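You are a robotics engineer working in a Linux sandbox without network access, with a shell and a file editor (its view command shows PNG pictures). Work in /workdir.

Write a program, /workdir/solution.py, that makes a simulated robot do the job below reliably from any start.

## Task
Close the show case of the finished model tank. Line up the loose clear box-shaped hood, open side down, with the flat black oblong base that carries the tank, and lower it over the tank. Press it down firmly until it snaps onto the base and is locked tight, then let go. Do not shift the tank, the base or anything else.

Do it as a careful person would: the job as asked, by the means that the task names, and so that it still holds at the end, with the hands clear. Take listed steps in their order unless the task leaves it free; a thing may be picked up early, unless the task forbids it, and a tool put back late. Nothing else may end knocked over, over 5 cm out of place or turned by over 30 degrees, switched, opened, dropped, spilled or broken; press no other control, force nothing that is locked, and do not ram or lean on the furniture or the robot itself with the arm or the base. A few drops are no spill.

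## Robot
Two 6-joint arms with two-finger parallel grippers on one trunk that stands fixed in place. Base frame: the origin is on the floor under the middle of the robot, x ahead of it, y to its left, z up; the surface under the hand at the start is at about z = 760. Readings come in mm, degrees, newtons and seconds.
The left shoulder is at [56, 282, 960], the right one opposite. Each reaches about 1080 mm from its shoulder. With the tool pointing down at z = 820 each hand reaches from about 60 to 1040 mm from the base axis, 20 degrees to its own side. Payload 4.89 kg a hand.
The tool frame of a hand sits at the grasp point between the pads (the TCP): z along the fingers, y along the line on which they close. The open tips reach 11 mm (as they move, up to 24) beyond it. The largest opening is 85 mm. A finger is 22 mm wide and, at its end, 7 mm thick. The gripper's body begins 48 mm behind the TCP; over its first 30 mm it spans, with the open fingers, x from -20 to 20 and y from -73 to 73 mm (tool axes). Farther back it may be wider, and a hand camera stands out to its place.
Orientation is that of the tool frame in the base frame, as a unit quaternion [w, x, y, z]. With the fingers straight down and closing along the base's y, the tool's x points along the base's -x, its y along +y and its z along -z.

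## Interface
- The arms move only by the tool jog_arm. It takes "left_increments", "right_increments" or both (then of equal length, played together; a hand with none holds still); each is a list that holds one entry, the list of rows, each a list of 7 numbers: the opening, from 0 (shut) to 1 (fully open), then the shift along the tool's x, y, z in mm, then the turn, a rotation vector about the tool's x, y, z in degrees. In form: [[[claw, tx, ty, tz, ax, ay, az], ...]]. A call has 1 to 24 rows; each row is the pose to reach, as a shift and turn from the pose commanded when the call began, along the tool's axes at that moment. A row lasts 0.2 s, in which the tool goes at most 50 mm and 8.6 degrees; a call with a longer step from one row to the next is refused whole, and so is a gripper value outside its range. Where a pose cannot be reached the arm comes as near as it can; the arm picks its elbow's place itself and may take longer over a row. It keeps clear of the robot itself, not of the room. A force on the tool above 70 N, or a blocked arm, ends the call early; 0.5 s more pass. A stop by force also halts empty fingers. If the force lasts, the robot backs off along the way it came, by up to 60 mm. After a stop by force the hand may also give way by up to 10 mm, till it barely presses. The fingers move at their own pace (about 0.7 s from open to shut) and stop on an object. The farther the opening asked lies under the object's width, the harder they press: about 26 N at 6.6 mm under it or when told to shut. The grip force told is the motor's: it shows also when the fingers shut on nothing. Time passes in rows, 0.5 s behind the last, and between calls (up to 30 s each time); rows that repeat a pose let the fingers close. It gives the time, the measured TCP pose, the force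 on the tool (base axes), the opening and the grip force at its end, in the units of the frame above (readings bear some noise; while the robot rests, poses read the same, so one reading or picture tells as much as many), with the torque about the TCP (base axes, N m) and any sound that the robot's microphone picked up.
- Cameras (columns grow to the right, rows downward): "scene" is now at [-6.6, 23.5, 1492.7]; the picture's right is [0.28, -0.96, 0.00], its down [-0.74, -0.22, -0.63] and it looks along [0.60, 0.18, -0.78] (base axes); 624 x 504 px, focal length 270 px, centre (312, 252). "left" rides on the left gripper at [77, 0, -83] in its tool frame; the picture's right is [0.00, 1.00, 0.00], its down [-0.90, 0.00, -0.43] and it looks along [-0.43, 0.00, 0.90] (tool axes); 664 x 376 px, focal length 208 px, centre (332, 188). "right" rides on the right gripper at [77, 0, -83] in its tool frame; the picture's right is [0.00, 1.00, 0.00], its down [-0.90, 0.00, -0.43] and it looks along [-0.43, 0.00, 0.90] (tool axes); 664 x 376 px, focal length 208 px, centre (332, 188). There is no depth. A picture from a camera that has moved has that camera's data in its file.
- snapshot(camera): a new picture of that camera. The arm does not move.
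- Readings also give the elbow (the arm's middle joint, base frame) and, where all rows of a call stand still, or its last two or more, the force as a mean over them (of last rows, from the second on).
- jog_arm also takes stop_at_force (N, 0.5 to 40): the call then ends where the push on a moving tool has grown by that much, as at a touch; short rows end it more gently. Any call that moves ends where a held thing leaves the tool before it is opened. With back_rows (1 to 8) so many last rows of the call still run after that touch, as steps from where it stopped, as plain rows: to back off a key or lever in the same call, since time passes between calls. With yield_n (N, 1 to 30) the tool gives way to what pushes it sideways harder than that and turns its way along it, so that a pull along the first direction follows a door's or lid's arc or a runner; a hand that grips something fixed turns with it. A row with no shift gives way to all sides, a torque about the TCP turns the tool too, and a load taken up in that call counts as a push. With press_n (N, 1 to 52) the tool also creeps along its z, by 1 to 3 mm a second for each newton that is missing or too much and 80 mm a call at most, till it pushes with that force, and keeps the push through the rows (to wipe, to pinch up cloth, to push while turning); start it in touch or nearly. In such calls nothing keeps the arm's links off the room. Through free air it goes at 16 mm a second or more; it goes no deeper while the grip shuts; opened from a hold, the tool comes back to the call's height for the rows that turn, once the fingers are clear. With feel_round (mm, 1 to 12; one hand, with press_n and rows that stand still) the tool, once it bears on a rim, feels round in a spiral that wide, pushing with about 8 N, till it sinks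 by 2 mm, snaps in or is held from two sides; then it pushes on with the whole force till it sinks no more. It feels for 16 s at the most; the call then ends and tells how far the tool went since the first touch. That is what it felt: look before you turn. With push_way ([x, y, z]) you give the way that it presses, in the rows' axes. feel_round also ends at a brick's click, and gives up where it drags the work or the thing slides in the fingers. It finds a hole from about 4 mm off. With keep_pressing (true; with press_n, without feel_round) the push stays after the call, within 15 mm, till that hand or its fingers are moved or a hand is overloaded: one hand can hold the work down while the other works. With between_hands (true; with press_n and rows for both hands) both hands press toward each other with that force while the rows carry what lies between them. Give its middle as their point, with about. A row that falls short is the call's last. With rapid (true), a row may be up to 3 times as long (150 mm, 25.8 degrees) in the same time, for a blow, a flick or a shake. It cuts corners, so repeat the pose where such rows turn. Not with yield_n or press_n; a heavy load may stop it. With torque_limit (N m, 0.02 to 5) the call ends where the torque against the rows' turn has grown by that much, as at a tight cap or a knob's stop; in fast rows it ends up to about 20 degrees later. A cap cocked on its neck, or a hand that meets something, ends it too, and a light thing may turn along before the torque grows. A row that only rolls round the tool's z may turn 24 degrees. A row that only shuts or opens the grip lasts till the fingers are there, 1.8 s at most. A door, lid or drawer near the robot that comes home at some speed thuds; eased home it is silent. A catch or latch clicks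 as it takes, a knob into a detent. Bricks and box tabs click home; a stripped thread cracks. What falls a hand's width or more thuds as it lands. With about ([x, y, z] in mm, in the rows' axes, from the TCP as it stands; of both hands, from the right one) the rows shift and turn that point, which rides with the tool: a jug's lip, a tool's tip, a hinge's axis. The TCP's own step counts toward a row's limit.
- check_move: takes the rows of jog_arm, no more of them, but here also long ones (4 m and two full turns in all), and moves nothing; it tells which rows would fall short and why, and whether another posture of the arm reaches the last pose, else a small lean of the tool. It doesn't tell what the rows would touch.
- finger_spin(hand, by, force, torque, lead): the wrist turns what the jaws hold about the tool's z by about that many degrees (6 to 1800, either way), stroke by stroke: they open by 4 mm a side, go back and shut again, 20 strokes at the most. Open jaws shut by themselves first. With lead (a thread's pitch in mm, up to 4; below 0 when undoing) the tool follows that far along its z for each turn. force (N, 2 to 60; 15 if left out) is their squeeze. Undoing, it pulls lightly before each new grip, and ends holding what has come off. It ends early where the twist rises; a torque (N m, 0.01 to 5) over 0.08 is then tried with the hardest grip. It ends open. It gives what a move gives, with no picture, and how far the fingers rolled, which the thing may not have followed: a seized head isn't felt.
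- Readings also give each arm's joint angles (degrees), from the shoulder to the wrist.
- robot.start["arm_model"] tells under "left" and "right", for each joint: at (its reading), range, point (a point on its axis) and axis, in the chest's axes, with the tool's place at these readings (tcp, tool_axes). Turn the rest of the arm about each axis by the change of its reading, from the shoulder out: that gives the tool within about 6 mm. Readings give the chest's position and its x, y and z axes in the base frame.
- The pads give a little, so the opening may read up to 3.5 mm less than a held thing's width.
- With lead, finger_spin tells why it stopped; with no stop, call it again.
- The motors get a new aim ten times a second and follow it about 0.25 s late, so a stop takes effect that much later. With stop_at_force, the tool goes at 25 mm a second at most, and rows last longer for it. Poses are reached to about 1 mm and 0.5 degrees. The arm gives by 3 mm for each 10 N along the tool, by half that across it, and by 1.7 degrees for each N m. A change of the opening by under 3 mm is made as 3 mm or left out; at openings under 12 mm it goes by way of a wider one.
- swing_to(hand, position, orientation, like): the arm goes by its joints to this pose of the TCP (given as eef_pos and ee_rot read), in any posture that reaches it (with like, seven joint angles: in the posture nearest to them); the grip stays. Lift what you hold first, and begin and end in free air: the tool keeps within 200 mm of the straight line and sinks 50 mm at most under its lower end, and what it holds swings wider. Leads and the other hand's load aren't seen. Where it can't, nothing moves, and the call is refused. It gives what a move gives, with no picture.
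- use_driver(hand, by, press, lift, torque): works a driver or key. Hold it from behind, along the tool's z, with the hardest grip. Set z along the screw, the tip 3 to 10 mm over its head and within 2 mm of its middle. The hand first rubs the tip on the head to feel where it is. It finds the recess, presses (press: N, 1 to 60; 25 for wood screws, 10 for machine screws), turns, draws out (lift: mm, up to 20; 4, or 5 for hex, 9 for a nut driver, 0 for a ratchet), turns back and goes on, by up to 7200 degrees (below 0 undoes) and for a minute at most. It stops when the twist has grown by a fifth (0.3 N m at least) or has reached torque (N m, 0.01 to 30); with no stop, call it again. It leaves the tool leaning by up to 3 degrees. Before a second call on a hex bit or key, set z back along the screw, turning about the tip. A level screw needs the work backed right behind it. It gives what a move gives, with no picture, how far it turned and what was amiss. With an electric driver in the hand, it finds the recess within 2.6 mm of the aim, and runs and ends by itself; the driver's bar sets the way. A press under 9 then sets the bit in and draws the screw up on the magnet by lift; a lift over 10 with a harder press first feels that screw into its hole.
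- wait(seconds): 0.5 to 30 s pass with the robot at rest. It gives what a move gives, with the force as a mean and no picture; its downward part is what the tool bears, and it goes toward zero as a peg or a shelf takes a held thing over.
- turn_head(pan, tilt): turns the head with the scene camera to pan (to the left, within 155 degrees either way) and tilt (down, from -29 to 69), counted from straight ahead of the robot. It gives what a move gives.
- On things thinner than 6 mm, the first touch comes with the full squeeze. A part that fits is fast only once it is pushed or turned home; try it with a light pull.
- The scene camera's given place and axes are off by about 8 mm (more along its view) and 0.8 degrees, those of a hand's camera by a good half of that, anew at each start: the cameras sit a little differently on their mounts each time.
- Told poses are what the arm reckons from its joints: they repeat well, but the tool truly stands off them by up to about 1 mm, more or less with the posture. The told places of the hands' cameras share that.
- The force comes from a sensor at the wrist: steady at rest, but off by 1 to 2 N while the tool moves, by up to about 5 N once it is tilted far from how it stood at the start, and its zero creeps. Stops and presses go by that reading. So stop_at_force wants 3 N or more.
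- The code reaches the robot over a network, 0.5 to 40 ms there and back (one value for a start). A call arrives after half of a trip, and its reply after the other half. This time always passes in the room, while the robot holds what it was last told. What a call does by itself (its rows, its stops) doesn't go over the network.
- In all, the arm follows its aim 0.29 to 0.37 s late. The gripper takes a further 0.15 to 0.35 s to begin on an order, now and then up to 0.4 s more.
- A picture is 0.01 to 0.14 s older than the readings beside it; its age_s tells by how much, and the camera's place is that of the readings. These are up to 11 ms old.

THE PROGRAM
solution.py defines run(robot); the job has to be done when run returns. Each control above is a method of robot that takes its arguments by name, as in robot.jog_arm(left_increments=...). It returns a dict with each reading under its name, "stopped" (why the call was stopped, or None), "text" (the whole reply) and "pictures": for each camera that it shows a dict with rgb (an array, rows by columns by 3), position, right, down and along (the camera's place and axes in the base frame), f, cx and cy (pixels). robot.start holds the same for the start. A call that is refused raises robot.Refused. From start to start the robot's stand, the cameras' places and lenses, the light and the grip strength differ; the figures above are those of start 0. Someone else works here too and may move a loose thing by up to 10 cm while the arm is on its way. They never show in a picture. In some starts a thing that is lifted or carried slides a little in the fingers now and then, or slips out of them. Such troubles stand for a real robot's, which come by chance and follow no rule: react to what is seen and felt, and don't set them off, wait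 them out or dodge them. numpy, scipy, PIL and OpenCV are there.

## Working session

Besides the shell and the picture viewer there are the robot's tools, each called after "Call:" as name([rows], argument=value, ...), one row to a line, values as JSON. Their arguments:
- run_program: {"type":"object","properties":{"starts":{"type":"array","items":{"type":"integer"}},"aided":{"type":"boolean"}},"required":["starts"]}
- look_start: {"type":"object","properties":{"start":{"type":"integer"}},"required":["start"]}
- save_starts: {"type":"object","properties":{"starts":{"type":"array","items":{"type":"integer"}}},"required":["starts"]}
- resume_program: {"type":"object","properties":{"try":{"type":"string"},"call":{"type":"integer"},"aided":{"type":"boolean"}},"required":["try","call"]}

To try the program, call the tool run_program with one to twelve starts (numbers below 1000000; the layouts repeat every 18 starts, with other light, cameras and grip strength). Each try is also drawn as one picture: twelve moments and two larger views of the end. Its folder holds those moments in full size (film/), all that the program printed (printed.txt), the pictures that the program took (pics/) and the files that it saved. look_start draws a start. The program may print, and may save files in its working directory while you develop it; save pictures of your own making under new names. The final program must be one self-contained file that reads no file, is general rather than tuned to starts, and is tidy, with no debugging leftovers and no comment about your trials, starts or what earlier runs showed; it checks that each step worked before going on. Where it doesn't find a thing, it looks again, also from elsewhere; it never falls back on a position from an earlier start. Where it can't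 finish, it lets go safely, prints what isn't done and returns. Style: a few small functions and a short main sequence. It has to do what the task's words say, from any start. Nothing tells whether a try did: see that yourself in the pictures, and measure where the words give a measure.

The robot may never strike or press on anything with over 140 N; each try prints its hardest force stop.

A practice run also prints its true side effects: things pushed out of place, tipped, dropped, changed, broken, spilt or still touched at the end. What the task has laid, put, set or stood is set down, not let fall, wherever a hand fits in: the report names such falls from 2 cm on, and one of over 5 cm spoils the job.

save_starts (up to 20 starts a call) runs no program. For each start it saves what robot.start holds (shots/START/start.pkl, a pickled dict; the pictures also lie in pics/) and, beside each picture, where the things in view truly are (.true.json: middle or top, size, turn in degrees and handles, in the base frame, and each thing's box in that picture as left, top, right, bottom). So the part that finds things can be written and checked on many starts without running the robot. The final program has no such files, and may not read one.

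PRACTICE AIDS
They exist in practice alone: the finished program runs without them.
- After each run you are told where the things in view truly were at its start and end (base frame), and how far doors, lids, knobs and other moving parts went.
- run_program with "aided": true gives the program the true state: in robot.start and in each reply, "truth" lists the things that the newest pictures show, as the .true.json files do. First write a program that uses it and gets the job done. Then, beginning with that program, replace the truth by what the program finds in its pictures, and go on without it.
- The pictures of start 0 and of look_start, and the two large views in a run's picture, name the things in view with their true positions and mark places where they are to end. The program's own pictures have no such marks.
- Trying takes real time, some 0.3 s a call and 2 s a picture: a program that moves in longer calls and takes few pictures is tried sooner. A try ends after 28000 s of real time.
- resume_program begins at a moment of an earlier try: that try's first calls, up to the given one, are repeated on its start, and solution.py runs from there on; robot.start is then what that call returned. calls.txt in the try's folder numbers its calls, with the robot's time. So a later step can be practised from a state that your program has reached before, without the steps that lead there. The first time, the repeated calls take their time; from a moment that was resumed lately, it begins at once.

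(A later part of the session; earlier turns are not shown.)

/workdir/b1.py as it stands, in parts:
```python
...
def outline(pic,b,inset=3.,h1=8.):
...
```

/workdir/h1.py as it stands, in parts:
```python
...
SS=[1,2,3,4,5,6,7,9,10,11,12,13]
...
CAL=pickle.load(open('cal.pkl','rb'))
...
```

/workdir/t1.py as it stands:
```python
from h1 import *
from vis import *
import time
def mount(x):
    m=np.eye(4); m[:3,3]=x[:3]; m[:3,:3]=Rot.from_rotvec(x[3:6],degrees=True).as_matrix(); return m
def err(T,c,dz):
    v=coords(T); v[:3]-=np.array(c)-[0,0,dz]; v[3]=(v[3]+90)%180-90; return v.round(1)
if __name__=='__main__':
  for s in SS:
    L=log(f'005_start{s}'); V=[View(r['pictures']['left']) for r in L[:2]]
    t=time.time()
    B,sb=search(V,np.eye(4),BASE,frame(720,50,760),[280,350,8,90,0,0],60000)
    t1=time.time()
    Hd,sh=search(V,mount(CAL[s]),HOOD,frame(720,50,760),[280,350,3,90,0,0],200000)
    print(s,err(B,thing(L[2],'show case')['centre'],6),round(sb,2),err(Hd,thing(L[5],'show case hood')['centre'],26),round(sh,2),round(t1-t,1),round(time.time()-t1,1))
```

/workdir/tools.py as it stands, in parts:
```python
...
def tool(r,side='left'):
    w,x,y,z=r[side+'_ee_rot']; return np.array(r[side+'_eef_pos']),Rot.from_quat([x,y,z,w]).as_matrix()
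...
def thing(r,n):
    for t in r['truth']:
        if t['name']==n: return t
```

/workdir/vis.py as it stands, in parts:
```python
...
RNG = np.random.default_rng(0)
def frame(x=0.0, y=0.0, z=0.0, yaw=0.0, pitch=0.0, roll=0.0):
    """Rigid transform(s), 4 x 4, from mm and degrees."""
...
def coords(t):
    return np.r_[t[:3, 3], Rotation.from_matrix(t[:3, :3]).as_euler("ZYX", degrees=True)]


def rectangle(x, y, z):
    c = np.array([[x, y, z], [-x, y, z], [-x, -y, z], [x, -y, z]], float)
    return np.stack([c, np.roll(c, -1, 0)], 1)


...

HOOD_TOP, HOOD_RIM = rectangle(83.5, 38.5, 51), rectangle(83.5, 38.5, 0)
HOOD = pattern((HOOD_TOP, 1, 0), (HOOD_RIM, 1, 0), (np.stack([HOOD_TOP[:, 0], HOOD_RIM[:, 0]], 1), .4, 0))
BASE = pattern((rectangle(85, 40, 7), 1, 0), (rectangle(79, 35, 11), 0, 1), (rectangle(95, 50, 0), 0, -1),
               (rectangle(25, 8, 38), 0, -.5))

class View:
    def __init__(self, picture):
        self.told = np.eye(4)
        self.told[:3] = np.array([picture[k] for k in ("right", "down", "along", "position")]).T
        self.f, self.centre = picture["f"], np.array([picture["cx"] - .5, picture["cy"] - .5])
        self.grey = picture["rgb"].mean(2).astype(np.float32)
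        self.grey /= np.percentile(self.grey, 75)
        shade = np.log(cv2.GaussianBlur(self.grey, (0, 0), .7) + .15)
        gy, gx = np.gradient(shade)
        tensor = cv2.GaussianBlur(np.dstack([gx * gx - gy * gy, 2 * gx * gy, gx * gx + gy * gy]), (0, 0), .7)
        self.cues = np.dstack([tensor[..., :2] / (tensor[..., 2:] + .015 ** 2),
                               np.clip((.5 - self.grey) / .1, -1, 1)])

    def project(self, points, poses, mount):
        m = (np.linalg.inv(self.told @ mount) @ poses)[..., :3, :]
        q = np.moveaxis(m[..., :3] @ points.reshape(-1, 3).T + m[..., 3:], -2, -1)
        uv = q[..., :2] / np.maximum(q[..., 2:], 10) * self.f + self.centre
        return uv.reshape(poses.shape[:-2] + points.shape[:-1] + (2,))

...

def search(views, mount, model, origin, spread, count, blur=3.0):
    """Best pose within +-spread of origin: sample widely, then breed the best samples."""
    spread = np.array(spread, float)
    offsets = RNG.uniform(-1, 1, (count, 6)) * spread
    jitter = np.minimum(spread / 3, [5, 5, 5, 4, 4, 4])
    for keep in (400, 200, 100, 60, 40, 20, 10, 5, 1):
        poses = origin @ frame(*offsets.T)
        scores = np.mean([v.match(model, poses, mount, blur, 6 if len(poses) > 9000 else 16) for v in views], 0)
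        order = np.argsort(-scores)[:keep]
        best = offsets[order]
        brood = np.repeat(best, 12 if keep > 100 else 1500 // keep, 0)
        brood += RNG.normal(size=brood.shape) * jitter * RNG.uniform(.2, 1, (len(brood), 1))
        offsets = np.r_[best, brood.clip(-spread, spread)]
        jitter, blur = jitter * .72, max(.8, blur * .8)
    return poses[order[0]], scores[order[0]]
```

```bash
cd /workdir && cat > t2.py <<'EOF'
from t1 import *
import vis
class Ex:
    def __init__(s,v,c): s.v,s.c=v,np.array(c[:2])
    def match(s,model,poses,*a):
        return s.v.match(model,poses,*a)-2*(np.linalg.norm(poses[:,:2,3]-s.c,axis=1)<25)
for s in SS:
    L=log(f'005_start{s}'); V=[View(r['pictures']['left']) for r in L[:2]]
    cb,ch=thing(L[2],'show case')['centre'],thing(L[5],'show case hood')['centre']
    B,sb=search([Ex(v,cb) for v in V],np.eye(4),BASE,frame(720,50,760),[280,350,8,90,0,0],60000)
    Hd,sh=search([Ex(v,ch) for v in V],mount(CAL[s]),HOOD,frame(720,50,760),[280,350,3,90,0,0],200000)
    ok=0
    for k in range(4):
        T,sc=search(V,mount(CAL[s]),HOOD,frame(720,50,760,RNG.uniform(-90,90)),[350,350,3,90,0,0],100000); ok+=sc>.6
    print(s,coords(B).round()[:4]-[*cb,0],round(sb,2),coords(Hd).round()[:4]-[*ch,0],round(sh,2),ok)
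EOF
python t2.py
```

```text
1 [-239.  245.    2.   90.] 0.55 [133. 130. -29.   1.] 0.49 4
2 [-25.   3.   1.   0.] 0.47 [150. 129. -29.  -0.] 0.46 4
3 [-292.  261.  -11.   89.] 0.6 [166. 128. -29.  -0.] 0.51 4
4 [-239.  241.    2.   90.] 0.62 [159. 129. -23.   1.] 0.47 4
5 [-234.  257.    2.  -89.] 0.5 [163. 131. -23.  -0.] 0.5 4
6 [-230.  246.    2.  -90.] 0.47 [165. 128. -23.  -0.] 0.46 4
7 [-287.  252.  -14.   89.] 0.59 [165. 130. -29.  -0.] 0.52 4
9 [-25.   1.  -8.  -0.] 0.48 [164. 132. -23.   0.] 0.49 4
10 [-25.   3.  -7.  -0.] 0.52 [150. 129. -27.  -0.] 0.46 4
11 [-290.  260.   -4.   89.] 0.59 [141. 127. -29.   0.] 0.47 4
12 [-236.  245.    2.   90.] 0.5 [161. 130. -23.   0.] 0.49 4
13 [ 25.   0. -14.   0.] 0.46 [165. 128. -23.  -1.] 0.46 4
```

```bash
cd /workdir && cat > t3.py <<'EOF'
from t1 import *
FLIP=np.diag([-1.,1,-1,1])
def hand(r):
    p,R=tool(r['last']); T=np.eye(4); T[:3,:3]=R; T[:3,3]=p; return T@FLIP
if __name__=='__main__':
  for s in SS:
    L=log(f'005_start{s}'); x=CAL[s]
    off=x[6:9]-np.array(thing(L[2],'show case')['centre'])+[0,0,6]
    o=[]
    for r in L:
        if r['tag'] in('grip','over','low','pressed'):
            T,sc=search([View(r['pictures']['left'])],mount(x),HOOD,hand(r)@frame(0,0,-38),[20,3,22,2,15,2],30000)
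            o.append('%s %.2f'%(err(T,thing(r,'show case hood')['centre']+off,26)[:5],sc))
    print(s,*o)
EOF
python t3.py
```

```text
1 [-3.4 -0.4 -2.7  0.1  2.4] 0.59 [ 0.9 -0.2 -0.1 -0.2 -1.4] 0.72 [-0.2 -0.2 -3.1  0.1 -0. ] 0.71 [-0.5  0.2 -2.6  0.  -0.4] 0.72
2 [ 0.7 -0.4  0.6 -0.  -0.5] 0.61 [ 0.4  0.3 -1.  -0.  -0.8] 0.70 [ 0.3  0.7 -2.5 -0.2 -0.4] 0.63 [ 0.5  0.3 -1.7 -0.4  0.2] 0.67
3 [-3.7  0.4 -3.1  0.1  2.7] 0.61 [ 0.4  0.5 -0.3  0.1 -0.8] 0.79 [-0.6 -0.  -1.6 -0.2  0.6] 0.77 [ 0.3  0.9 -0.   0.1 -1.3] 0.67
4 [-2.6 -0.3 -1.9  0.   1.7] 0.59 [ 0.9  0.6 -0.8 -0.  -1. ] 0.70 [-3.1  0.  -2.5  0.1  2. ] 0.69 [ 0.5  0.8 -0.1  0.  -1.2] 0.67
5 [-0.4 -0.2 -1.1 -0.2 -0.5] 0.69 [ 0.   0.3 -0.9 -0.3 -0.6] 0.73 [-1.6 -0.1 -2.6 -0.   1.5] 0.73 [-0.7 -0.3 -2.8 -0.1 -0.1] 0.75
6 [ 0.4 -0.2 -0.   0.1 -1.2] 0.71 [ 0.2  0.2 -0.1 -0.1 -1.3] 0.75 [ 1.6 -0.4  0.8 -0.  -2.6] 0.73 [ 1.8 -0.5 -0.8  0.4 -2.3] 0.73
7 [-1.4 -0.1 -1.6 -0.2  1.3] 0.63 [ 0.8  0.5 -0.6 -0.1 -1.1] 0.70 [-2.2  0.3 -3.7  0.4  1.4] 0.70 [-1.1 -0.3 -1.4  0.7  0.7] 0.70
9 [-6.  -0.  -6.3  0.4  5.6] 0.59 [ 0.8  0.3 -0.5 -0.  -1. ] 0.68 [ 1.2  0.6  1.9  1.9 -2.4] 0.59 [-0.2  1.  -3.   1.3 -1. ] 0.61
10 [ 0.8  0.3  0.7  0.1 -0.4] 0.67 [ 0.7  0.6 -0.5 -0.3 -0.6] 0.68 [ 1.  -0.2 -0.5  0.  -0.4] 0.62 [-0.   0.1 -1.1 -0.1 -0.3] 0.68
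11 [ 0.5  0.6 -0.3 -0.  -0.6] 0.63 [ 0.4 -0.  -0.4 -0.  -0.8] 0.69 [ 2.4  0.3 -0.3  0.4 -4. ] 0.63 [ 2.  -0.1 -1.8  0.  -2.4] 0.67
12 [-3.4  0.  -2.7 -0.   2.5] 0.62 [ 0.8  0.3 -1.3 -0.2 -0.5] 0.70 [ 0.7  0.9 -3.1 -0.  -0.6] 0.66 [ 1.   0.5 -2.6 -0.1 -0.7] 0.68
13 [ 0.9  0.2  0.3 -0.  -0.3] 0.63 [ 0.5 -0.4 -1.1 -0.2 -1.1] 0.71 [ 0.5  0.3 -1.  -0.2 -0.5] 0.65 [ 0.5  1.1 -1.5 -0.2 -0.3] 0.67
```

```bash
cd /workdir && cat > t4.py <<'EOF'
from t3 import *
def trace(view,mount,pose,seg,out,kind,reach,width):
    a,b=np.array(seg,float); n=int(np.linalg.norm(b-a)/4)
    P=a+(b-a)*((np.arange(n)+.5)/n)[:,None]
    u,ut,uo=view.project(np.stack([P,P+(b-a)/n,P+out]),pose,mount)
    t=ut-u; N=t[:,::-1]*[1,-1]/np.linalg.norm(t,axis=1)[:,None]; N*=np.sign(((uo-u)*N).sum(1))[:,None]
    depth=(np.linalg.inv(view.told@mount)@pose@np.c_[P,np.ones(n)].T)[2]
    sig=np.maximum(.75,width*view.f/depth)
    s=np.arange(-4*(reach+4),4*(reach+4)+1)/4
    X=u[:,None,None]+(N*sig[:,None])[:,None,None]*s[:,None,None]+t[:,None,None]*np.linspace(-.7,.7,7)[:,None]
    pr=map_coordinates(view.grey,[X[...,1],X[...,0]],order=1,cval=np.nan).mean(2)
    gr=gaussian_filter1d(pr,4,axis=1,order=abs(kind))*(-16 if kind==2 else 4*kind)
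    gr=np.nan_to_num(gr); i=gr[:,16:-16].argmax(1)+16; r=np.arange(n)
    l,m,h=gr[r,i-1],gr[r,i],gr[r,i+1]
    o=s[i]+.125*(l-h)/(l-2*m+h-1e-9)
    ok=(m>=np.maximum(l,h))&(m>.02)
    if kind==2: ok&=np.minimum(pr[r,i]-pr[r,i-7],pr[r,i]-pr[r,i+7])>.3*np.maximum(pr[r,i]-pr[r,i-7],pr[r,i]-pr[r,i+7])
    return P[ok],(u+N*(o*sig)[:,None])[ok],N[ok],m[ok]
def lines(ty=38.5,tz=51,ry=37.5,rx=83.5,rz=0):
    E=[]
    for sg in(1,-1):
        E.append(([(-80,sg*ty,tz),(80,sg*ty,tz)],[0,sg,0],2,.7))
    for sg in(1,-1):
        E.append(([(-80,sg*ry,0),(80,sg*ry,0)],[0,sg,0],-1,.5))
    E.append(([(rx,-34,rz),(rx,34,rz)],[1,0,0],2,.6))
    E.append(([(83.5,-34,tz),(83.5,34,tz)],[1,0,0],2,.7))
    E.append(([(-83.5,-34,tz),(-83.5,34,tz)],[-1,0,0],2,.7))
    return E
def polish(view,mount,pose,E,reaches=(6,4,2,2)):
    x=np.zeros(6)
    def res(x,M,split=False):
        T=pose@frame(*x)
        R=[((view.project(P,T,mount)-u)*N).sum(1) for P,u,N,m in M]
        return R if split else np.r_[np.concatenate(R)/.4,x/5]
    for w in reaches:
        M=[trace(view,mount,pose@frame(*x),*e[:3],w,e[3]) for e in E]
        x=least_squares(res,x,args=(M,),loss='cauchy').x
    return pose@frame(*x),M,res(x,M,True)
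if __name__=='__main__':
  np.set_printoptions(precision=1,suppress=True,linewidth=200)
  for s in SS:
    L=log(f'005_start{s}'); x=CAL[s]
    off=x[6:9]-np.array(thing(L[2],'show case')['centre'])+[0,0,6]
    o=[]
    for r in L:
        if r['tag'] in('grip','lift','over','low'):
            v=View(r['pictures']['left']); c=thing(r,'show case hood')['centre']+off
            T,M,R=polish(v,mount(x),frame(*(c-[0,0,26])),lines()[:5])
            e=coords(T); e[:3]-=c-[0,0,26]
            o.append('%s'%(e))
            if r['tag']=='over': q=[(len(k),round(float(np.median(k)),1) if len(k) else 0,round(float(np.median(abs(k))),1) if len(k) else 0) for k in R]
    print(s,*o); print('     ',q)
EOF
python t4.py
```

```text
1 [-0.3 -0.6  1.2  0.2 -0.7 -0.3] [ 0.   0.5  0.7 -0.1 -0.2  0.1] [ 1.6 -0.3  0.9 -0.1  0.5 -0.3] [ 0.9  1.3  0.8 -0.  -0.1  2.7]
      [(23, 0.2, 0.2), (23, 0.1, 0.1), (32, -0.5, 0.5), (32, -0.2, 0.2), (17, 0.0, 0.1)]
2 [ 0.7 -0.3  1.6 -0.  -0.  -0.3] [ 1.4 -0.4  1.1 -0.1 -0.   0.1] [ 1.3  0.1  0.8 -0.1  0.5 -0.1] [-3.   0.4  0.5  0.3 -0.7 -0. ]
      [(25, 0.2, 0.2), (24, 0.1, 0.2), (33, -0.3, 0.3), (32, -0.2, 0.2), (17, 0.0, 0.1)]
3 [-0.   0.5  1.6  0.1 -0.4 -0.8] [-4.4  0.7  1.5  0.3 -0.3  1.7] [1.2 0.1 1.  0.1 0.6 0.6] [ 0.  -1.9  0.5  0.1  1.2 -3. ]
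      [(28, 0.2, 0.2), (25, 0.1, 0.1), (35, -0.6, 0.6), (37, -0.3, 0.3), (16, -0.0, 0.1)]
4 [ 0.4 -0.3  1.3  0.1 -0.3 -0.3] [-0.  -0.2  1.3  0.  -0.4 -0.1] [ 2.   0.5  1.2  0.1  0.1 -0.2] [ 1.5  0.1  1.   0.1 -0.4  0.1]
      [(22, 0.1, 0.1), (23, 0.1, 0.1), (33, -0.4, 0.4), (29, -0.2, 0.2), (17, -0.0, 0.0)]
5 [ 0.5 -0.2  0.9 -0.1 -0.2  0.1] [ 0.  -0.4  0.5 -0.2 -0.   0.1] [ 1.5  0.1  0.7 -0.2  0.2  0.1] [-2.1  0.   0.9 -0.1 -0.1  0.4]
      [(28, 0.1, 0.2), (28, 0.1, 0.1), (32, -0.3, 0.3), (31, -0.3, 0.3), (17, -0.0, 0.0)]
6 [-0.  -0.3  1.4  0.2 -0.3 -0.3] [ 0.8 -0.2  1.   0.1 -0.1 -0.1] [ 1.1  0.1  1.1 -0.   0.3 -0.3] [ 1.4 -0.3  1.1  0.1 -0.2  0.4]
      [(29, 0.1, 0.5), (32, 0.1, 0.1), (32, -0.4, 0.4), (30, -0.2, 0.2), (17, 0.0, 0.0)]
7 [ 0.   0.1  1.8 -0.  -0.2 -0.5] [-0.  -0.2  0.7  0.1 -0.7 -0.3] [ 1.7  0.3  0.5 -0.3  0.4 -0.3] [0.9 0.8 0.9 0.7 0.1 0.6]
      [(24, 0.2, 0.3), (25, 0.1, 0.1), (33, -0.6, 0.6), (34, -0.3, 0.3), (17, 0.0, 0.1)]
9 [-0.1 -0.1  1.5  0.2 -0.3 -0.7] [ 0.1 -0.2  1.   0.1 -0.1 -0.3] [1.8 0.2 1.  0.2 0.5 0.4] [-1.6  0.6  1.3  2.1  0.1  0.6]
      [(25, 0.1, 0.1), (22, 0.2, 0.2), (32, -0.3, 0.3), (32, -0.6, 0.6), (17, -0.0, 0.1)]
10 [ 0.4  0.4  1.5 -0.   0.  -0.4] [ 1.5  0.3  1.2 -0.1  0.3 -0.3] [2.  0.6 1.  0.1 0.7 0.1] [ 1.2 -0.3  1.   0.   0.1 -0.4]
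      [(26, 0.1, 0.2), (22, 0.2, 0.3), (33, -0.3, 0.3), (37, -0.4, 0.5), (17, 0.0, 0.0)]
11 [ 0.4  0.7  0.9  0.1 -0.2 -0.2] [ 1.3  0.3  0.7 -0.1  0.1 -0.1] [ 1.4 -0.3  1.  -0.   0.2  0.1] [ 1.4  0.7  0.7  0.  -0.   0.3]
      [(28, 0.1, 0.1), (26, 0.1, 0.1), (33, -0.4, 0.4), (31, -0.4, 0.4), (17, -0.0, 0.0)]
12 [-0.1  0.1  1.3 -0.  -0.2 -0.7] [ 0.2 -0.2  0.6 -0.1  0.2 -0.3] [ 1.9  0.2  0.8 -0.1  0.5 -0.3] [-0.   0.5  0.2 -0.  -0.  -0.4]
      [(28, 0.1, 0.2), (23, 0.1, 0.2), (32, -0.6, 0.6), (32, -0.2, 0.2), (17, -0.0, 0.0)]
13 [ 0.7  0.1  1.3 -0.  -0.2 -0.1] [ 1.6  0.3  0.9 -0.1 -0.2  0. ] [ 1.3 -0.4  0.7  0.   0.2  0.2] [ 1.5  0.   0.8 -0.  -0.3 -0.3]
      [(24, 0.1, 0.1), (24, 0.2, 0.3), (32, -0.3, 0.3), (34, -0.3, 0.3), (17, 0.0, 0.1)]
```

```bash
cd /workdir && python - <<'EOF'
s=open('vis.py').read()
s=s.replace("HOOD_TOP, HOOD_RIM = rectangle(83.5, 38.5, 51)","HOOD_TOP, HOOD_RIM = rectangle(83.5, 38.5, 52)")
s=s.replace("np.clip((.5 - self.grey) / .1, -1, 1)","np.clip((.45 - self.grey) / .1, -1, 1)")
s=s.replace('''

def search(''','''
    def trace(self, line, pose, mount, reach):
        """Model points along a line, the pixels where the picture shows them, and the normals there."""
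        a, b, outward, look, contrast = line
        n = int(np.linalg.norm(np.subtract(b, a)) / 3)
        points = np.linspace(a, b, n)
        pixel, ahead, aside = self.project(np.stack([points, points + points[1] - points[0], points + outward]), pose, mount)
        along = ahead - pixel
        normal = along[:, ::-1] * [1, -1] / (np.linalg.norm(along, axis=1, keepdims=True) + 1e-9)
        normal *= np.sign(((aside - pixel) * normal).sum(1, keepdims=True))
        depth = (np.linalg.inv(self.told @ mount) @ pose)[2] @ np.c_[points, np.ones(n)].T
        across = normal * np.maximum(.75, (look == RIDGE) * .7 * self.f / depth)[:, None]
        steps = np.arange(-reach - 4, reach + 4.1, .25)
        grid = pixel + across * steps[:, None, None] + along * np.linspace(-.7, .7, 5)[:, None, None, None]
        profile = map_coordinates(self.grey, [grid[..., 1], grid[..., 0]], order=1, cval=np.nan).mean(0)
        order, gain = look
        response = np.nan_to_num(gain * gaussian_filter1d(profile, 4, axis=0, order=order))
        i, k = response[16:-16].argmax(0) + 16, np.arange(n)
        low, peak, high = response[i - 1, k], response[i, k], response[i + 1, k]
        good = (peak > contrast) & (peak > np.maximum(low, high))
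        if look == RIDGE:
            flanks = profile[i, k] - profile[[i - 7, i + 7], k]
            good &= flanks.min(0) > .3 * flanks.max(0)
        shift = steps[i] + (low - high) / (8 * (low - 2 * peak + high) - 1e-9)
        return points[good], (pixel + across * shift[:, None])[good], normal[good]


def refine(views, mount, outline, pose, slack, mount_slack=(0,) * 6, reaches=(8, 4, 2, 2)):
    """Fit a pose (and the camera's mount) to sub-pixel edges; also gives the share of each line that was met."""
    scale, x = np.r_[slack, mount_slack, .3], np.zeros(13)

    def unpack(x):
        return pose @ frame(*(x * scale)[:6]), mount @ frame(*(x * scale)[6:12])

    def misses(x):
        state, bloom = unpack(x), x[12] * scale[12]
        return [((view.project(points, *state) - pixels) * normal).sum(1) + bloom * (line[3] != RIDGE)
                for view, line, points, pixels, normal in found]

    for reach in reaches:
        now, eye = unpack(x)
        found = [(view, line, *view.trace(line, now, eye, reach)) for view in views
                 for line in outline((np.linalg.inv(now) @ view.told @ eye)[:3, 3])]
        x = least_squares(lambda x: np.r_[np.concatenate(misses(x)) / .5, x], x, loss="cauchy").x
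    met = [3 * (abs(miss) < .7).sum() / np.linalg.norm(np.subtract(*f[1][:2])) for miss, f in zip(misses(x), found)]
    return *unpack(x), np.reshape(met, (len(views), -1)).mean(0)


def search(''')
s=s.replace('''

class View:''','''RISE, FALL, RIDGE = (1, 10), (1, -10), (2, -40)


def base_outline(eye):
    """The base's silhouette: on each side its foot, its ledge or its step, whichever the eye sees outermost."""
    lines = []
    for out, half, length in (((1, 0), 85, 35), ((-1, 0), 85, 35), ((0, 1), 40, 80), ((0, -1), 40, 80)):
        out, side = np.array(out), np.array(out[::-1]) * length
        r, z = max((half, 2.5), (half, 7.3), (half - 3, 11.3), key=lambda e: (e[0] - out @ eye[:2]) / (eye[2] - e[1]))
        lines.append(([*(out * r - side), z], [*(out * r + side), z], [*out, 0], RISE, .2))
    return lines


PAR=dict(ty=38.5,tz=52,ry=38,rx=83.5,rz=0)
def hood_outline(eye):
    """The edges of a held hood that its hand's camera sees well: long top edges, long rims, far rim."""
    p=PAR
    tops = [([-80, s * p['ty'], p['tz']], [80, s * p['ty'], p['tz']], [0, s, 0], RIDGE, .05) for s in (1, -1)]
    rims = [([-80, s * p['ry'], 0], [80, s * p['ry'], 0], [0, s, 0], FALL, .05) for s in (1, -1)]
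    return tops + rims + [([p['rx'], -34, p['rz']], [p['rx'], 34, p['rz']], [1, 0, 0], RIDGE, .05)]


class View:''',1)
open('vis.py','w').write(s)
EOF
cat > t5.py <<'EOF'
from t3 import *
np.set_printoptions(precision=2,suppress=True,linewidth=220)
E=[];C={}
for s in SS:
    L=log(f'005_start{s}'); V=[View(r['pictures']['left']) for r in L]
    cb=np.array(thing(L[2],'show case')['centre'])-[0,0,6]
    t=time.time()
    B,sb=search(V[:2],np.eye(4),BASE,frame(720,50,760),[280,350,8,90,0,0],60000)
    B[2,3]=760
    B,m,met=refine(V[:5],np.eye(4),base_outline,B,[10,10,2,3,0,0],[5,5,5,.5,.5,.5],(20,10,4,2))
    C[s]=B,m
    off=B[:3,3]-cb
    r=[r for r in L if r['tag']=='over'][-1]; v=View(r['pictures']['left'])
    B2,sb2=search([v],m,BASE,B,[110,110,0,40,0,0],20000)
    B2,_,met2=refine([v],m,base_outline,B2,[3,3,0,2,0,0])
    T,sc=search([v],m,HOOD,hand(r)@frame(0,0,-38),[20,1,22,0,15,0],20000)
    T,_,met3=refine([v],m,hood_outline,T,[5,1,5,.5,5,.2])
    e=coords(T); e[:3]-=thing(r,'show case hood')['centre']+off-[0,0,26]; E.append(e)
    print(s,round(sb,2),coords(B)[:4]-[*cb,0],met,'|',round(sb2,2),(coords(B2)-coords(B))[[0,1,3]],met2,'|',round(sc,2),e,met3,round(time.time()-t,1))
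print(np.mean(E,0),np.std(E,0))
pickle.dump(C,open('cal2.pkl','wb'))
EOF
python t5.py
```

```text
1 0.94 [-0.89  1.06  1.87  0.12] [0.89 0.99 0.99 0.99] | 0.89 [-0.61  0.01  0.05] [0.73 0.51 0.99 0.99] | 0.71 [ 2.15 -0.24 -0.51  0.03 -0.09 -0.06] [0.51 0.56 0.81 0.77 0.97] 2.3
2 0.94 [-0.58 -0.04  1.1   0.08] [0.93 0.99 0.99 0.99] | 0.89 [-0.25 -0.06  0.02] [0.99 0.73 0.99 0.99] | 0.69 [ 2.4   0.24 -0.41 -0.02  0.1  -0.14] [0.54 0.56 0.81 0.79 0.97] 2.2
3 0.91 [ 0.82 -0.38  1.77  0.01] [0.9  0.99 0.99 0.99] | 0.82 [-1.36  0.1   0.07] [0.   0.47 0.88 0.99] | 0.76 [ 1.91  0.26 -0.76  0.25 -0.13  0.88] [0.62 0.58 0.86 0.92 0.97] 2.3
4 0.8 [-0.99 -1.01 -0.15  0.13] [0.69 0.99 0.98 0.99] | 0.91 [-0.32 -0.04  0.02] [0.99 0.77 0.9  0.99] | 0.69 [ 2.66  0.59  0.01  0.14 -0.32 -0.09] [0.49 0.54 0.81 0.79 0.97] 2.1
5 0.93 [-0.5   1.43  1.59 -0.07] [0.96 0.99 0.99 0.99] | 0.89 [0.08 0.02 0.03] [0.9  0.   0.92 0.99] | 0.7 [ 2.85  0.06 -0.38 -0.09 -0.02  0.16] [0.6  0.75 0.77 0.77 0.97] 2.1
6 0.94 [ 0.27 -0.87  2.38  0.15] [0.92 0.99 0.99 0.99] | 0.88 [-0.01 -0.22  0.04] [0.94 0.   0.92 0.97] | 0.74 [ 2.12  0.2  -0.19  0.17 -0.11 -0.01] [0.51 0.73 0.79 0.73 0.97] 2.0
7 0.91 [ 0.48  1.11  0.24 -0.07] [0.87 0.99 0.99 0.99] | 0.91 [0.63 0.04 0.04] [0.94 0.86 0.99 0.99] | 0.69 [ 2.35  0.38 -0.83 -0.07 -0.14  0.  ] [0.49 0.58 0.81 0.81 0.97] 2.1
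9 0.95 [0.4  1.4  2.16 0.15] [0.91 0.99 0.99 0.99] | 0.89 [-0.22 -0.02  0.06] [0.9  0.69 0.99 0.99] | 0.67 [ 2.5   0.23 -0.46  0.15 -0.03  0.03] [0.56 0.53 0.79 0.79 0.97] 2.0
10 0.94 [-0.1   0.23  3.08 -0.  ] [0.88 0.99 0.99 0.99] | 0.86 [-0.06  0.08  0.05] [0.99 0.3  0.9  0.99] | 0.67 [ 2.93  0.53 -0.33 -0.01  0.27 -0.03] [0.51 0.53 0.81 0.79 0.97] 2.1
11 0.92 [ 0.3  -1.22 -0.36  0.02] [0.95 0.99 0.99 0.99] | 0.91 [-0.08  0.02  0.04] [0.94 0.56 0.94 0.99] | 0.69 [ 2.57 -0.34 -0.28  0.04  0.02  0.05] [0.56 0.64 0.82 0.77 0.97] 2.0
12 0.94 [-1.09 -1.24  1.55  0.01] [0.94 0.96 0.99 0.99] | 0.9 [-0.03  0.05  0.1 ] [0.86 0.94 0.99 0.99] | 0.69 [ 2.82  0.31 -0.52  0.02  0.06 -0.11] [0.58 0.58 0.81 0.77 0.97] 2.0
13 0.94 [-1.05  0.01  3.17  0.04] [0.98 0.99 0.99 0.99] | 0.9 [-0.17  0.11  0.05] [0.94 0.64 0.99 0.99] | 0.7 [ 2.44 -0.29 -0.59  0.07 -0.16  0.05] [0.56 0.54 0.81 0.82 0.97] 1.9
[ 2.48  0.16 -0.44  0.06 -0.05  0.06] [0.3  0.29 0.22 0.1  0.14 0.26]
```

```bash
cd /workdir && cat > t6.py <<'EOF'
from t3 import *
import vis,sys
np.set_printoptions(precision=2,suppress=True,linewidth=220)
C=pickle.load(open('cal2.pkl','rb'))
D=[]
for s in SS:
    L=log(f'005_start{s}'); B,m=C[s]; off=B[:3,3]-np.array(thing(L[2],'show case')['centre'])+[0,0,6]
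    for r in L:
        if r['tag'] in('grip','lift','over','low'): D.append((s,r['tag'],View(r['pictures']['left']),m,frame(*(thing(r,'show case hood')['centre']+off-[0,0,26]))))
def ev(tag,show=False,outline=hood_outline):
    E=[]
    for s,t,v,m,T0 in D:
        if t==tag:
            T,_,met=refine([v],m,outline,T0,[5,1,5,.5,5,.2]); E.append(np.r_[coords(T)-coords(T0),met])
    E=np.array(E); print(tag,E.mean(0),E.std(0)[:6])
    if show: print(E[:,0])
if __name__=='__main__':
  for p in (dict(tz=51.5,ry=37.5,rx=84.5,rz=1),dict(tz=51.5,ry=38,rx=84.5,rz=1)):
    PAR.update(p); print(PAR)
    for tag in('grip','lift','over','low'): ev(tag,True)
  rows=[]
  for tag in('grip','lift','over'):
    row=[]
    for s,t,v,m,T0 in D:
        if t==tag and s in(2,5,6,10,13,4):
            X,Y=np.meshgrid(np.arange(70,100,.1),np.arange(-45,45,.3))
            U=v.project(np.dstack([X,Y,0*X]),T0,m).astype('f4')
            im=cv2.remap(v.grey,U[...,0],U[...,1],cv2.INTER_CUBIC); im=(im*190).clip(0,255).astype('u1'); im=np.dstack([im]*3)
            im[::10,125]=im[::10,145]=(0,0,255); im[:,:4]=255; row.append(im)
    rows.append(np.hstack(row))
  row=[]
  for tag in('lift','over'):
    row=[]
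    for s,t,v,m,T0 in D:
        if t==tag and s in(2,5,6,10,13,4):
            X,Y=np.meshgrid(np.arange(-90,-75,.05),np.arange(-45,45,.3))
            U=v.project(np.dstack([X,Y,0*X+52]),T0,m).astype('f4')
            im=cv2.remap(v.grey,U[...,0],U[...,1],cv2.INTER_CUBIC); im=(im*190).clip(0,255).astype('u1'); im=np.dstack([im]*3)
            im[::10,110]=im[::10,150]=(0,0,255); im[:,:4]=255; row.append(im)
    rows.append(np.hstack(row))
  cv2.imwrite('pics/v.png',np.vstack(rows))
EOF
python t6.py
```

```text
{'ty': 38.5, 'tz': 51.5, 'ry': 37.5, 'rx': 84.5, 'rz': 1}
grip [-0.19 -0.02  0.3   0.06 -0.   -0.12  0.21  0.46  0.96  0.95  0.68] [0.28 0.33 0.23 0.09 0.15 0.07]
[-0.61  0.19 -0.01 -0.62 -0.19 -0.52 -0.17 -0.38 -0.11 -0.16  0.    0.31]
lift [-0.44  0.09  0.18  0.05 -0.07  0.05  0.5   0.78  0.99  0.99  0.06] [1.25 0.37 0.33 0.11 0.15 0.28]
[-0.    0.27 -4.54 -0.   -0.04 -0.61  0.01 -0.   -0.05 -0.31 -0.01  0.05]
over [-0.42  0.16  0.09  0.06  0.04  0.06  0.54  0.59  0.81  0.8   0.97] [0.26 0.29 0.22 0.1  0.12 0.25]
[-0.62 -0.51 -0.74 -0.05 -0.19 -0.88 -0.48 -0.42 -0.02 -0.45 -0.15 -0.56]
low [-1.14  0.09  0.28  0.3   0.03 -0.14  0.45  0.59  0.6   0.39  0.43] [1.43 0.61 0.32 0.57 0.41 0.6 ]
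[-1.22 -3.69  0.02 -0.55 -3.56 -0.08 -0.63 -3.41 -0.15 -0.35 -0.01 -0.09]
{'ty': 38.5, 'tz': 51.5, 'ry': 38, 'rx': 84.5, 'rz': 1}
grip [-0.53 -0.02  0.34  0.07 -0.17 -0.07  0.21  0.47  0.97  0.95  0.67] [0.34 0.33 0.24 0.09 0.15 0.07]
[-1.06 -0.2  -0.01 -0.89 -0.62 -0.93 -0.64 -0.73 -0.59 -0.5  -0.   -0.19]
lift [-0.53  0.09  0.17  0.06 -0.18  0.07  0.5   0.77  0.98  0.99  0.06] [1.35 0.37 0.34 0.1  0.17 0.26]
[ 0.    0.09 -4.93 -0.   -0.01 -0.78 -0.    0.01 -0.2  -0.47  0.   -0.1 ]
over [-0.62  0.16  0.04  0.06 -0.09  0.07  0.55  0.6   0.82  0.81  0.97] [0.25 0.29 0.23 0.1  0.14 0.25]
[-0.86 -0.68 -0.91 -0.36 -0.32 -1.02 -0.69 -0.63 -0.22 -0.62 -0.31 -0.77]
low [-1.21  0.11  0.32  0.27  0.07 -0.13  0.46  0.58  0.65  0.49  0.42] [1.45 0.66 0.35 0.58 0.34 0.67]
[-0.61 -3.86  0.   -1.4  -3.67 -3.35 -0.7  -0.45 -0.22 -0.47 -0.01  0.22]
```

View /workdir/pics/v.png

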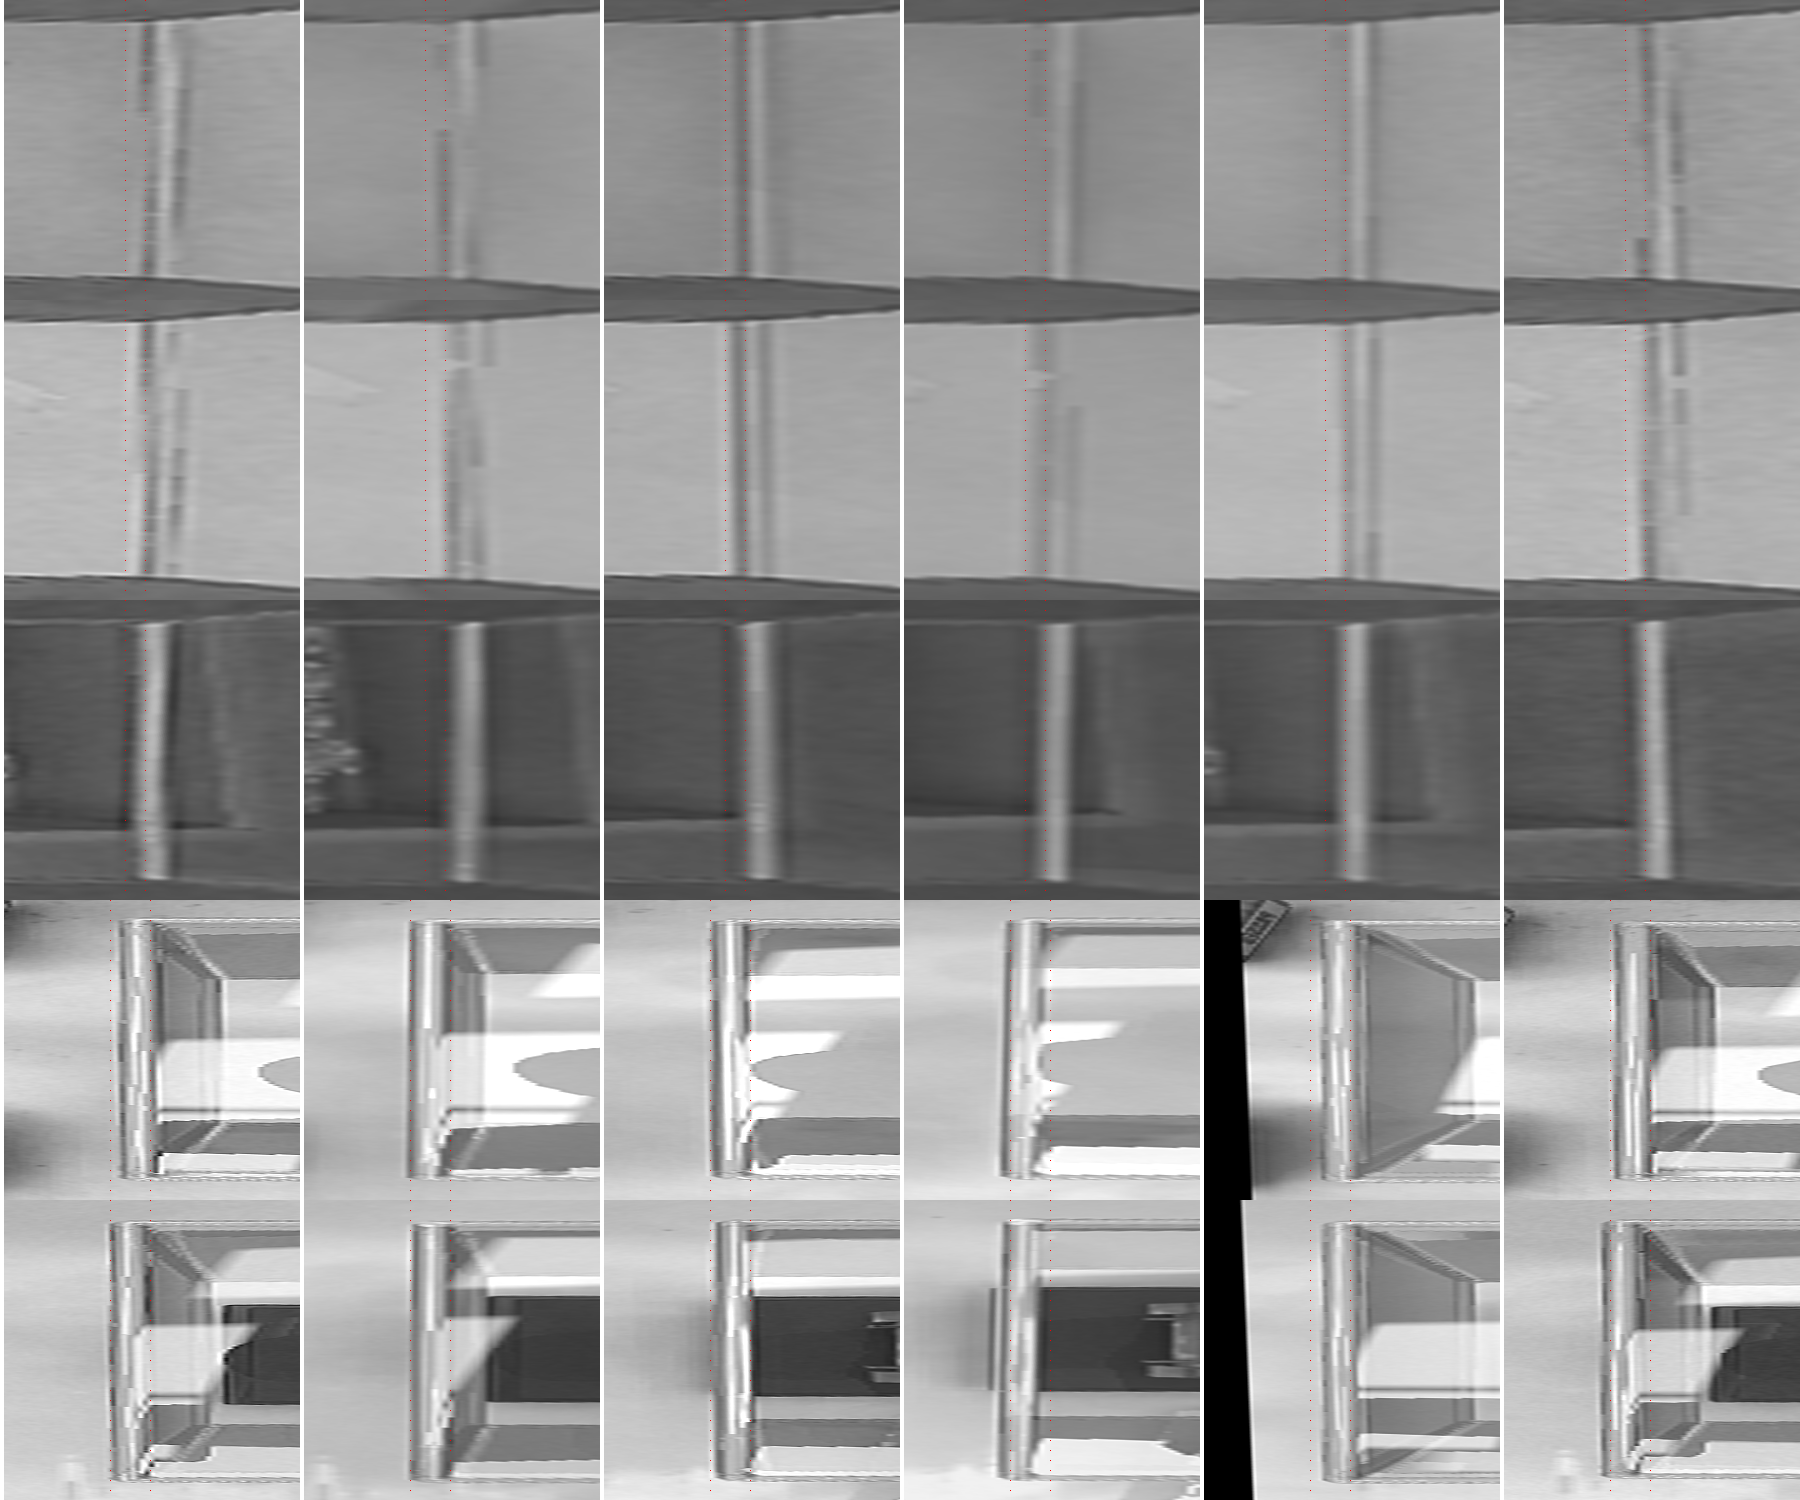

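```bash
cd /workdir && cat > t7.py <<'EOF'
from t6 import *
PAR.update(tz=51.5,ry=37.5,rx=84,rz=1)
def ev(tag,outline):
    E=[]
    for s,t,v,m,T0 in D:
        if t==tag:
          for dx in(-1.5,1.5):
            T,_,met=refine([v],m,outline,T0@frame(dx),[5,1,5,.5,5,.2]); E.append(np.r_[coords(T)-coords(T0),met])
    E=np.array(E); print('  ',tag,E[:,0].round(1),E[:,-1].mean().round(2))
for name,ln in (('rise',([-84.5,-34,51],[-84.5,34,51],[-1,0,0],RISE,.04)),('ridge',([-83.5,-34,51.5],[-83.5,34,51.5],[-1,0,0],RIDGE,.04)),):
  for far in(4,5):
    print(name,far)
    for tag in('grip','lift','over','low'): ev(tag,lambda e:hood_outline(e)[:far]+[ln])
EOF
python t7.py
```

```text
rise 4
   grip [-0.   1.6 -1.5  1.8  0.1  1.8  0.   1.6 -0.1  1.3 -0.   1.6  0.2  2.   0.1  1.8 -1.5  1.5 -0.2  1.4 -1.5  1.8 -1.5  1.7] 0.67
   lift [ 0.4  2.1 -1.5  2.   0.2  1.9  0.3  2.   0.1  1.6 -0.2  1.4  0.3  2.  -1.5  2.1 -1.5  2.  -0.2  1.3 -0.1  1.6 -1.5  2. ] 0.64
   over [ 0.1  2.1 -0.1  1.6 -0.1  2.2  0.3  2.   0.3  2.1 -0.3  1.5  0.3  2.3 -0.   1.7 -1.5  0.4 -0.5  1.3 -1.5  1.9 -0.4  1.3] 0.7
   low [ 1.7  3.4  0.1  1.9 -0.3  2.3  0.1  1.9  0.3  2.8  0.1  2.  -0.3  1.7  0.   1.8 -1.5  1.9 -0.4  1.4 -1.6  2.1 -1.6  1.9] 0.58
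rise 5
   grip [-0.   1.2  1.6  1.6  0.1  1.8  0.   1.3 -0.   1.1 -0.   1.2  0.2  1.6  0.1  1.5  0.   1.3 -0.1  1.2 -1.5  1.8  1.5  1.5] 0.77
   lift [ 0.4  2.1 -1.5  2.   0.2  1.9  0.3  2.   0.1  1.6 -0.1  1.4  0.3  2.  -1.5  2.1 -1.5  2.  -0.2  1.3 -0.1  1.6 -1.5  1.9] 0.64
   over [ 0.   1.2 -0.1  1.2 -0.1  1.2  0.3  1.5  0.3  1.6 -0.8  1.   0.3  1.7 -0.   1.4  0.4  0.4 -0.4  1.   0.3  1.6 -0.3  1. ] 0.78
   low [ 1.6  3.4  0.1  1.9 -0.3  2.3  0.1  1.8  0.3  2.8  0.2  2.  -0.3  1.1  0.   1.8  0.3  1.6 -0.3  1.3 -1.6  2.1  1.5  1.6] 0.65
ridge 4
   grip [-0.  -0.   0.1  0.1  0.1  0.1  0.1  0.1 -0.2 -0.2  0.1  0.   0.2  0.2  0.1  0.1  0.   0.  -0.3 -0.3  0.1  0.1  0.   0. ] 0.57
   lift [ 0.4  0.4  0.4  0.4  0.2  0.2  0.3  0.3  0.1  0.1 -0.1 -0.1  2.7  0.3  0.4  0.4  0.4  0.4 -0.3 -0.3 -0.1 -0.1  0.3  0.3] 0.53
   over [ 0.3  0.3 -0.1 -0.1  0.1  0.1  0.3  0.3  0.3  0.3 -0.3 -0.3  0.4  0.4  0.2  0.   0.3  0.3 -0.5 -0.5  0.2  0.2 -0.4 -0.4] 0.47
   low [ 0.4  0.2  0.1  0.1 -0.2 -0.2  0.2  0.2  0.3  0.3  0.1  0.1 -0.3 -0.1 -0.  -0.   0.2  0.2 -0.4 -0.4  0.3  0.3  0.2  0.2] 0.49
ridge 5
   grip [-0.  -0.   0.2  0.2  0.1  0.1  0.   0.  -0.  -0.   0.   0.   0.2  0.2  0.1  0.1  0.1  0.1 -0.1 -0.1  0.1  0.1  0.1  0.1] 0.58
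   lift [ 0.4  0.4  0.4  0.4  0.2  0.2  0.3  0.3  0.1  0.1 -0.1 -0.1  2.7  0.3  0.4  0.4  0.4  0.4 -0.3 -0.3 -0.1 -0.1  0.3  0.3] 0.53
   over [ 0.2  0.2 -0.1 -0.1  0.   0.   0.3  0.3  0.3  0.3 -0.3 -0.3  0.3  0.3 -0.  -0.   0.4  0.4 -0.4 -0.3  0.2  0.2 -0.3 -0.3] 0.47
   low [ 0.2  0.2  0.1  0.1 -0.2 -0.2  0.1  0.1  0.3  0.3  0.2  0.2 -0.2 -0.2 -0.  -0.   0.2  0.2 -0.4 -0.4  0.3  0.3  0.3  0.3] 0.5
```

```bash
cd /workdir && python - <<'EOF'
s=open('vis.py').read()
a=s.index("PAR=dict"); b=s.index("class View:")
s=s[:a]+'''def hood_outline(eye):
    """The edges of a held hood that the hand's camera sees well."""
    tops = [([-80, s * 38.5, 51.5], [80, s * 38.5, 51.5], [0, s, 0], RIDGE, .05) for s in (1, -1)]
    rims = [([-80, s * 37.5, 0], [80, s * 37.5, 0], [0, s, 0], FALL, .05) for s in (1, -1)]
    ends = [([x, -34, z], [x, 34, z], [1, 0, 0], RIDGE, .04) for x, z in ((-83.5, 51.5), (84, 1))]
    return tops + rims + ends


'''+s[b:]
open('vis.py','w').write(s)
EOF
cat > t8.py <<'EOF'
from t3 import *
np.set_printoptions(precision=2,suppress=True,linewidth=220)
C=pickle.load(open('cal2.pkl','rb'))
for s in SS:
    L=log(f'005_start{s}'); B,m=C[s]; off=B[:3,3]-np.array(thing(L[2],'show case')['centre'])+[0,0,6]
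    o=[]
    for r in L:
        if r['tag'] in('grip','lift','over','low','pressed'):
            v=View(r['pictures']['left'])
            T,sc=search([v],m,HOOD,hand(r)@frame(0,0,-38),[20,1,22,0,15,0],20000)
            F=[refine([v],m,hood_outline,T@frame(dx),[5,1,5,.5,5,.2]) for dx in(0,-4,4)]
            k=int(np.argmax([f[2].sum() for f in F])); T,_,met=F[k]
            e=coords(T); e[:3]-=thing(r,'show case hood')['centre']+off-[0,0,26]
            o.append('%5.1f %4.1f %4.1f p%4.1f %.2f %d %.2f|'%(*e[:3],e[4],sc,k,met.mean()))
    print('%2d'%s,*o)
EOF
python t8.py
```

```text
 1  -0.0 -0.6  0.4 p-0.1 0.58 0 0.63|   0.4  0.4  0.0 p-0.2 0.66 0 0.60|   0.1 -0.2  0.0 p 0.1 0.71 0 0.66|   0.2 -0.2  0.2 p-0.1 0.71 0 0.27|  -0.2 -0.2  0.3 p-0.1 0.72 0 0.29|
 2   0.2 -0.3  0.8 p 0.1 0.61 0 0.70|   0.4 -0.4  0.6 p 0.0 0.70 0 0.66|  -0.1  0.2  0.1 p 0.2 0.69 0 0.66|   0.1  0.9  0.4 p 0.0 0.62 0 0.59|   0.6  0.6  0.1 p 0.0 0.66 0 0.38|
 3   0.1  0.4  0.0 p-0.2 0.60 0 0.49|   0.2  1.0 -0.5 p-0.2 0.78 0 0.49|   0.0  0.2 -0.2 p 0.1 0.76 1 0.73|  -0.2 -1.4 -0.3 p 1.1 0.75 0 0.31|  -0.1 -0.6  0.3 p 0.0 0.66 0 0.30|
 4   0.0 -0.3  0.6 p-0.1 0.59 0 0.64|   0.3 -0.1  0.8 p-0.4 0.68 0 0.65|   0.3  0.6  0.5 p-0.2 0.69 0 0.67|   0.1 -0.0  0.6 p-0.3 0.69 0 0.47|   0.3  0.7  0.6 p-0.2 0.67 0 0.22|
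 5  -0.0 -0.2  0.3 p-0.0 0.67 0 0.69|   0.1 -0.4  0.0 p-0.0 0.74 0 0.65|   0.3  0.1  0.1 p 0.0 0.70 1 0.74|   0.3 -0.1  0.5 p-0.0 0.72 0 0.62|   0.1 -0.2 -0.3 p-0.0 0.74 0 0.59|
 6   0.0 -0.3  0.3 p-0.1 0.70 0 0.73|  -0.1 -0.2  0.3 p-0.1 0.73 0 0.67|  -0.3  0.2  0.3 p-0.1 0.74 0 0.73|   0.2 -0.4  0.6 p-0.2 0.71 0 0.54|   0.2  0.1 -0.1 p 0.1 0.72 2 0.43|
 7   0.2  0.0  0.4 p-0.1 0.63 2 0.67|   0.3  0.0  0.1 p-0.2 0.65 1 0.61|   0.3  0.4 -0.3 p 0.0 0.69 1 0.72|  -0.2  0.5  0.4 p 0.1 0.70 1 0.55|   0.3 -0.4 -0.1 p-0.2 0.70 0 0.27|
 9   0.1 -0.2  0.1 p-0.1 0.60 0 0.64|   0.4  0.0  0.4 p-0.0 0.67 0 0.65|  -0.0  0.2  0.1 p 0.0 0.67 1 0.67|   0.0  0.5  0.6 p 0.1 0.59 0 0.45|   0.2  0.5  0.2 p-0.0 0.60 1 0.33|
10   0.1  0.3  0.5 p 0.2 0.66 0 0.76|   0.4  0.3  0.5 p 0.2 0.69 0 0.74|   0.4  0.5  0.2 p 0.3 0.67 0 0.71|   0.2  0.0  0.5 p 0.2 0.62 0 0.63|  -0.0 -0.2  0.2 p-0.0 0.69 1 0.32|
11  -0.1  0.6 -0.1 p-0.2 0.63 0 0.67|  -0.3  0.3 -0.1 p-0.0 0.72 0 0.68|  -0.4 -0.4  0.2 p-0.0 0.69 0 0.72|  -0.3  0.4  0.2 p-0.0 0.62 1 0.55|   0.9 -0.2 -0.4 p-1.3 0.67 0 0.36|
12   0.1  0.0  0.2 p 0.0 0.62 0 0.52|  -0.1 -0.1 -0.2 p 0.1 0.71 0 0.68|   0.2  0.3  0.0 p 0.1 0.69 1 0.69|   0.4  1.0 -0.3 p 0.1 0.66 0 0.44|   0.5 -0.9 -0.3 p-0.0 0.68 0 0.32|
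13   0.1  0.2  0.4 p 0.0 0.64 1 0.69|   0.4  0.3  0.2 p-0.2 0.72 0 0.67|  -0.3 -0.3 -0.1 p-0.2 0.70 1 0.73|   0.3  0.3  0.3 p-0.3 0.65 0 0.54|   0.2  0.6 -0.2 p-0.0 0.67 1 0.51|
```

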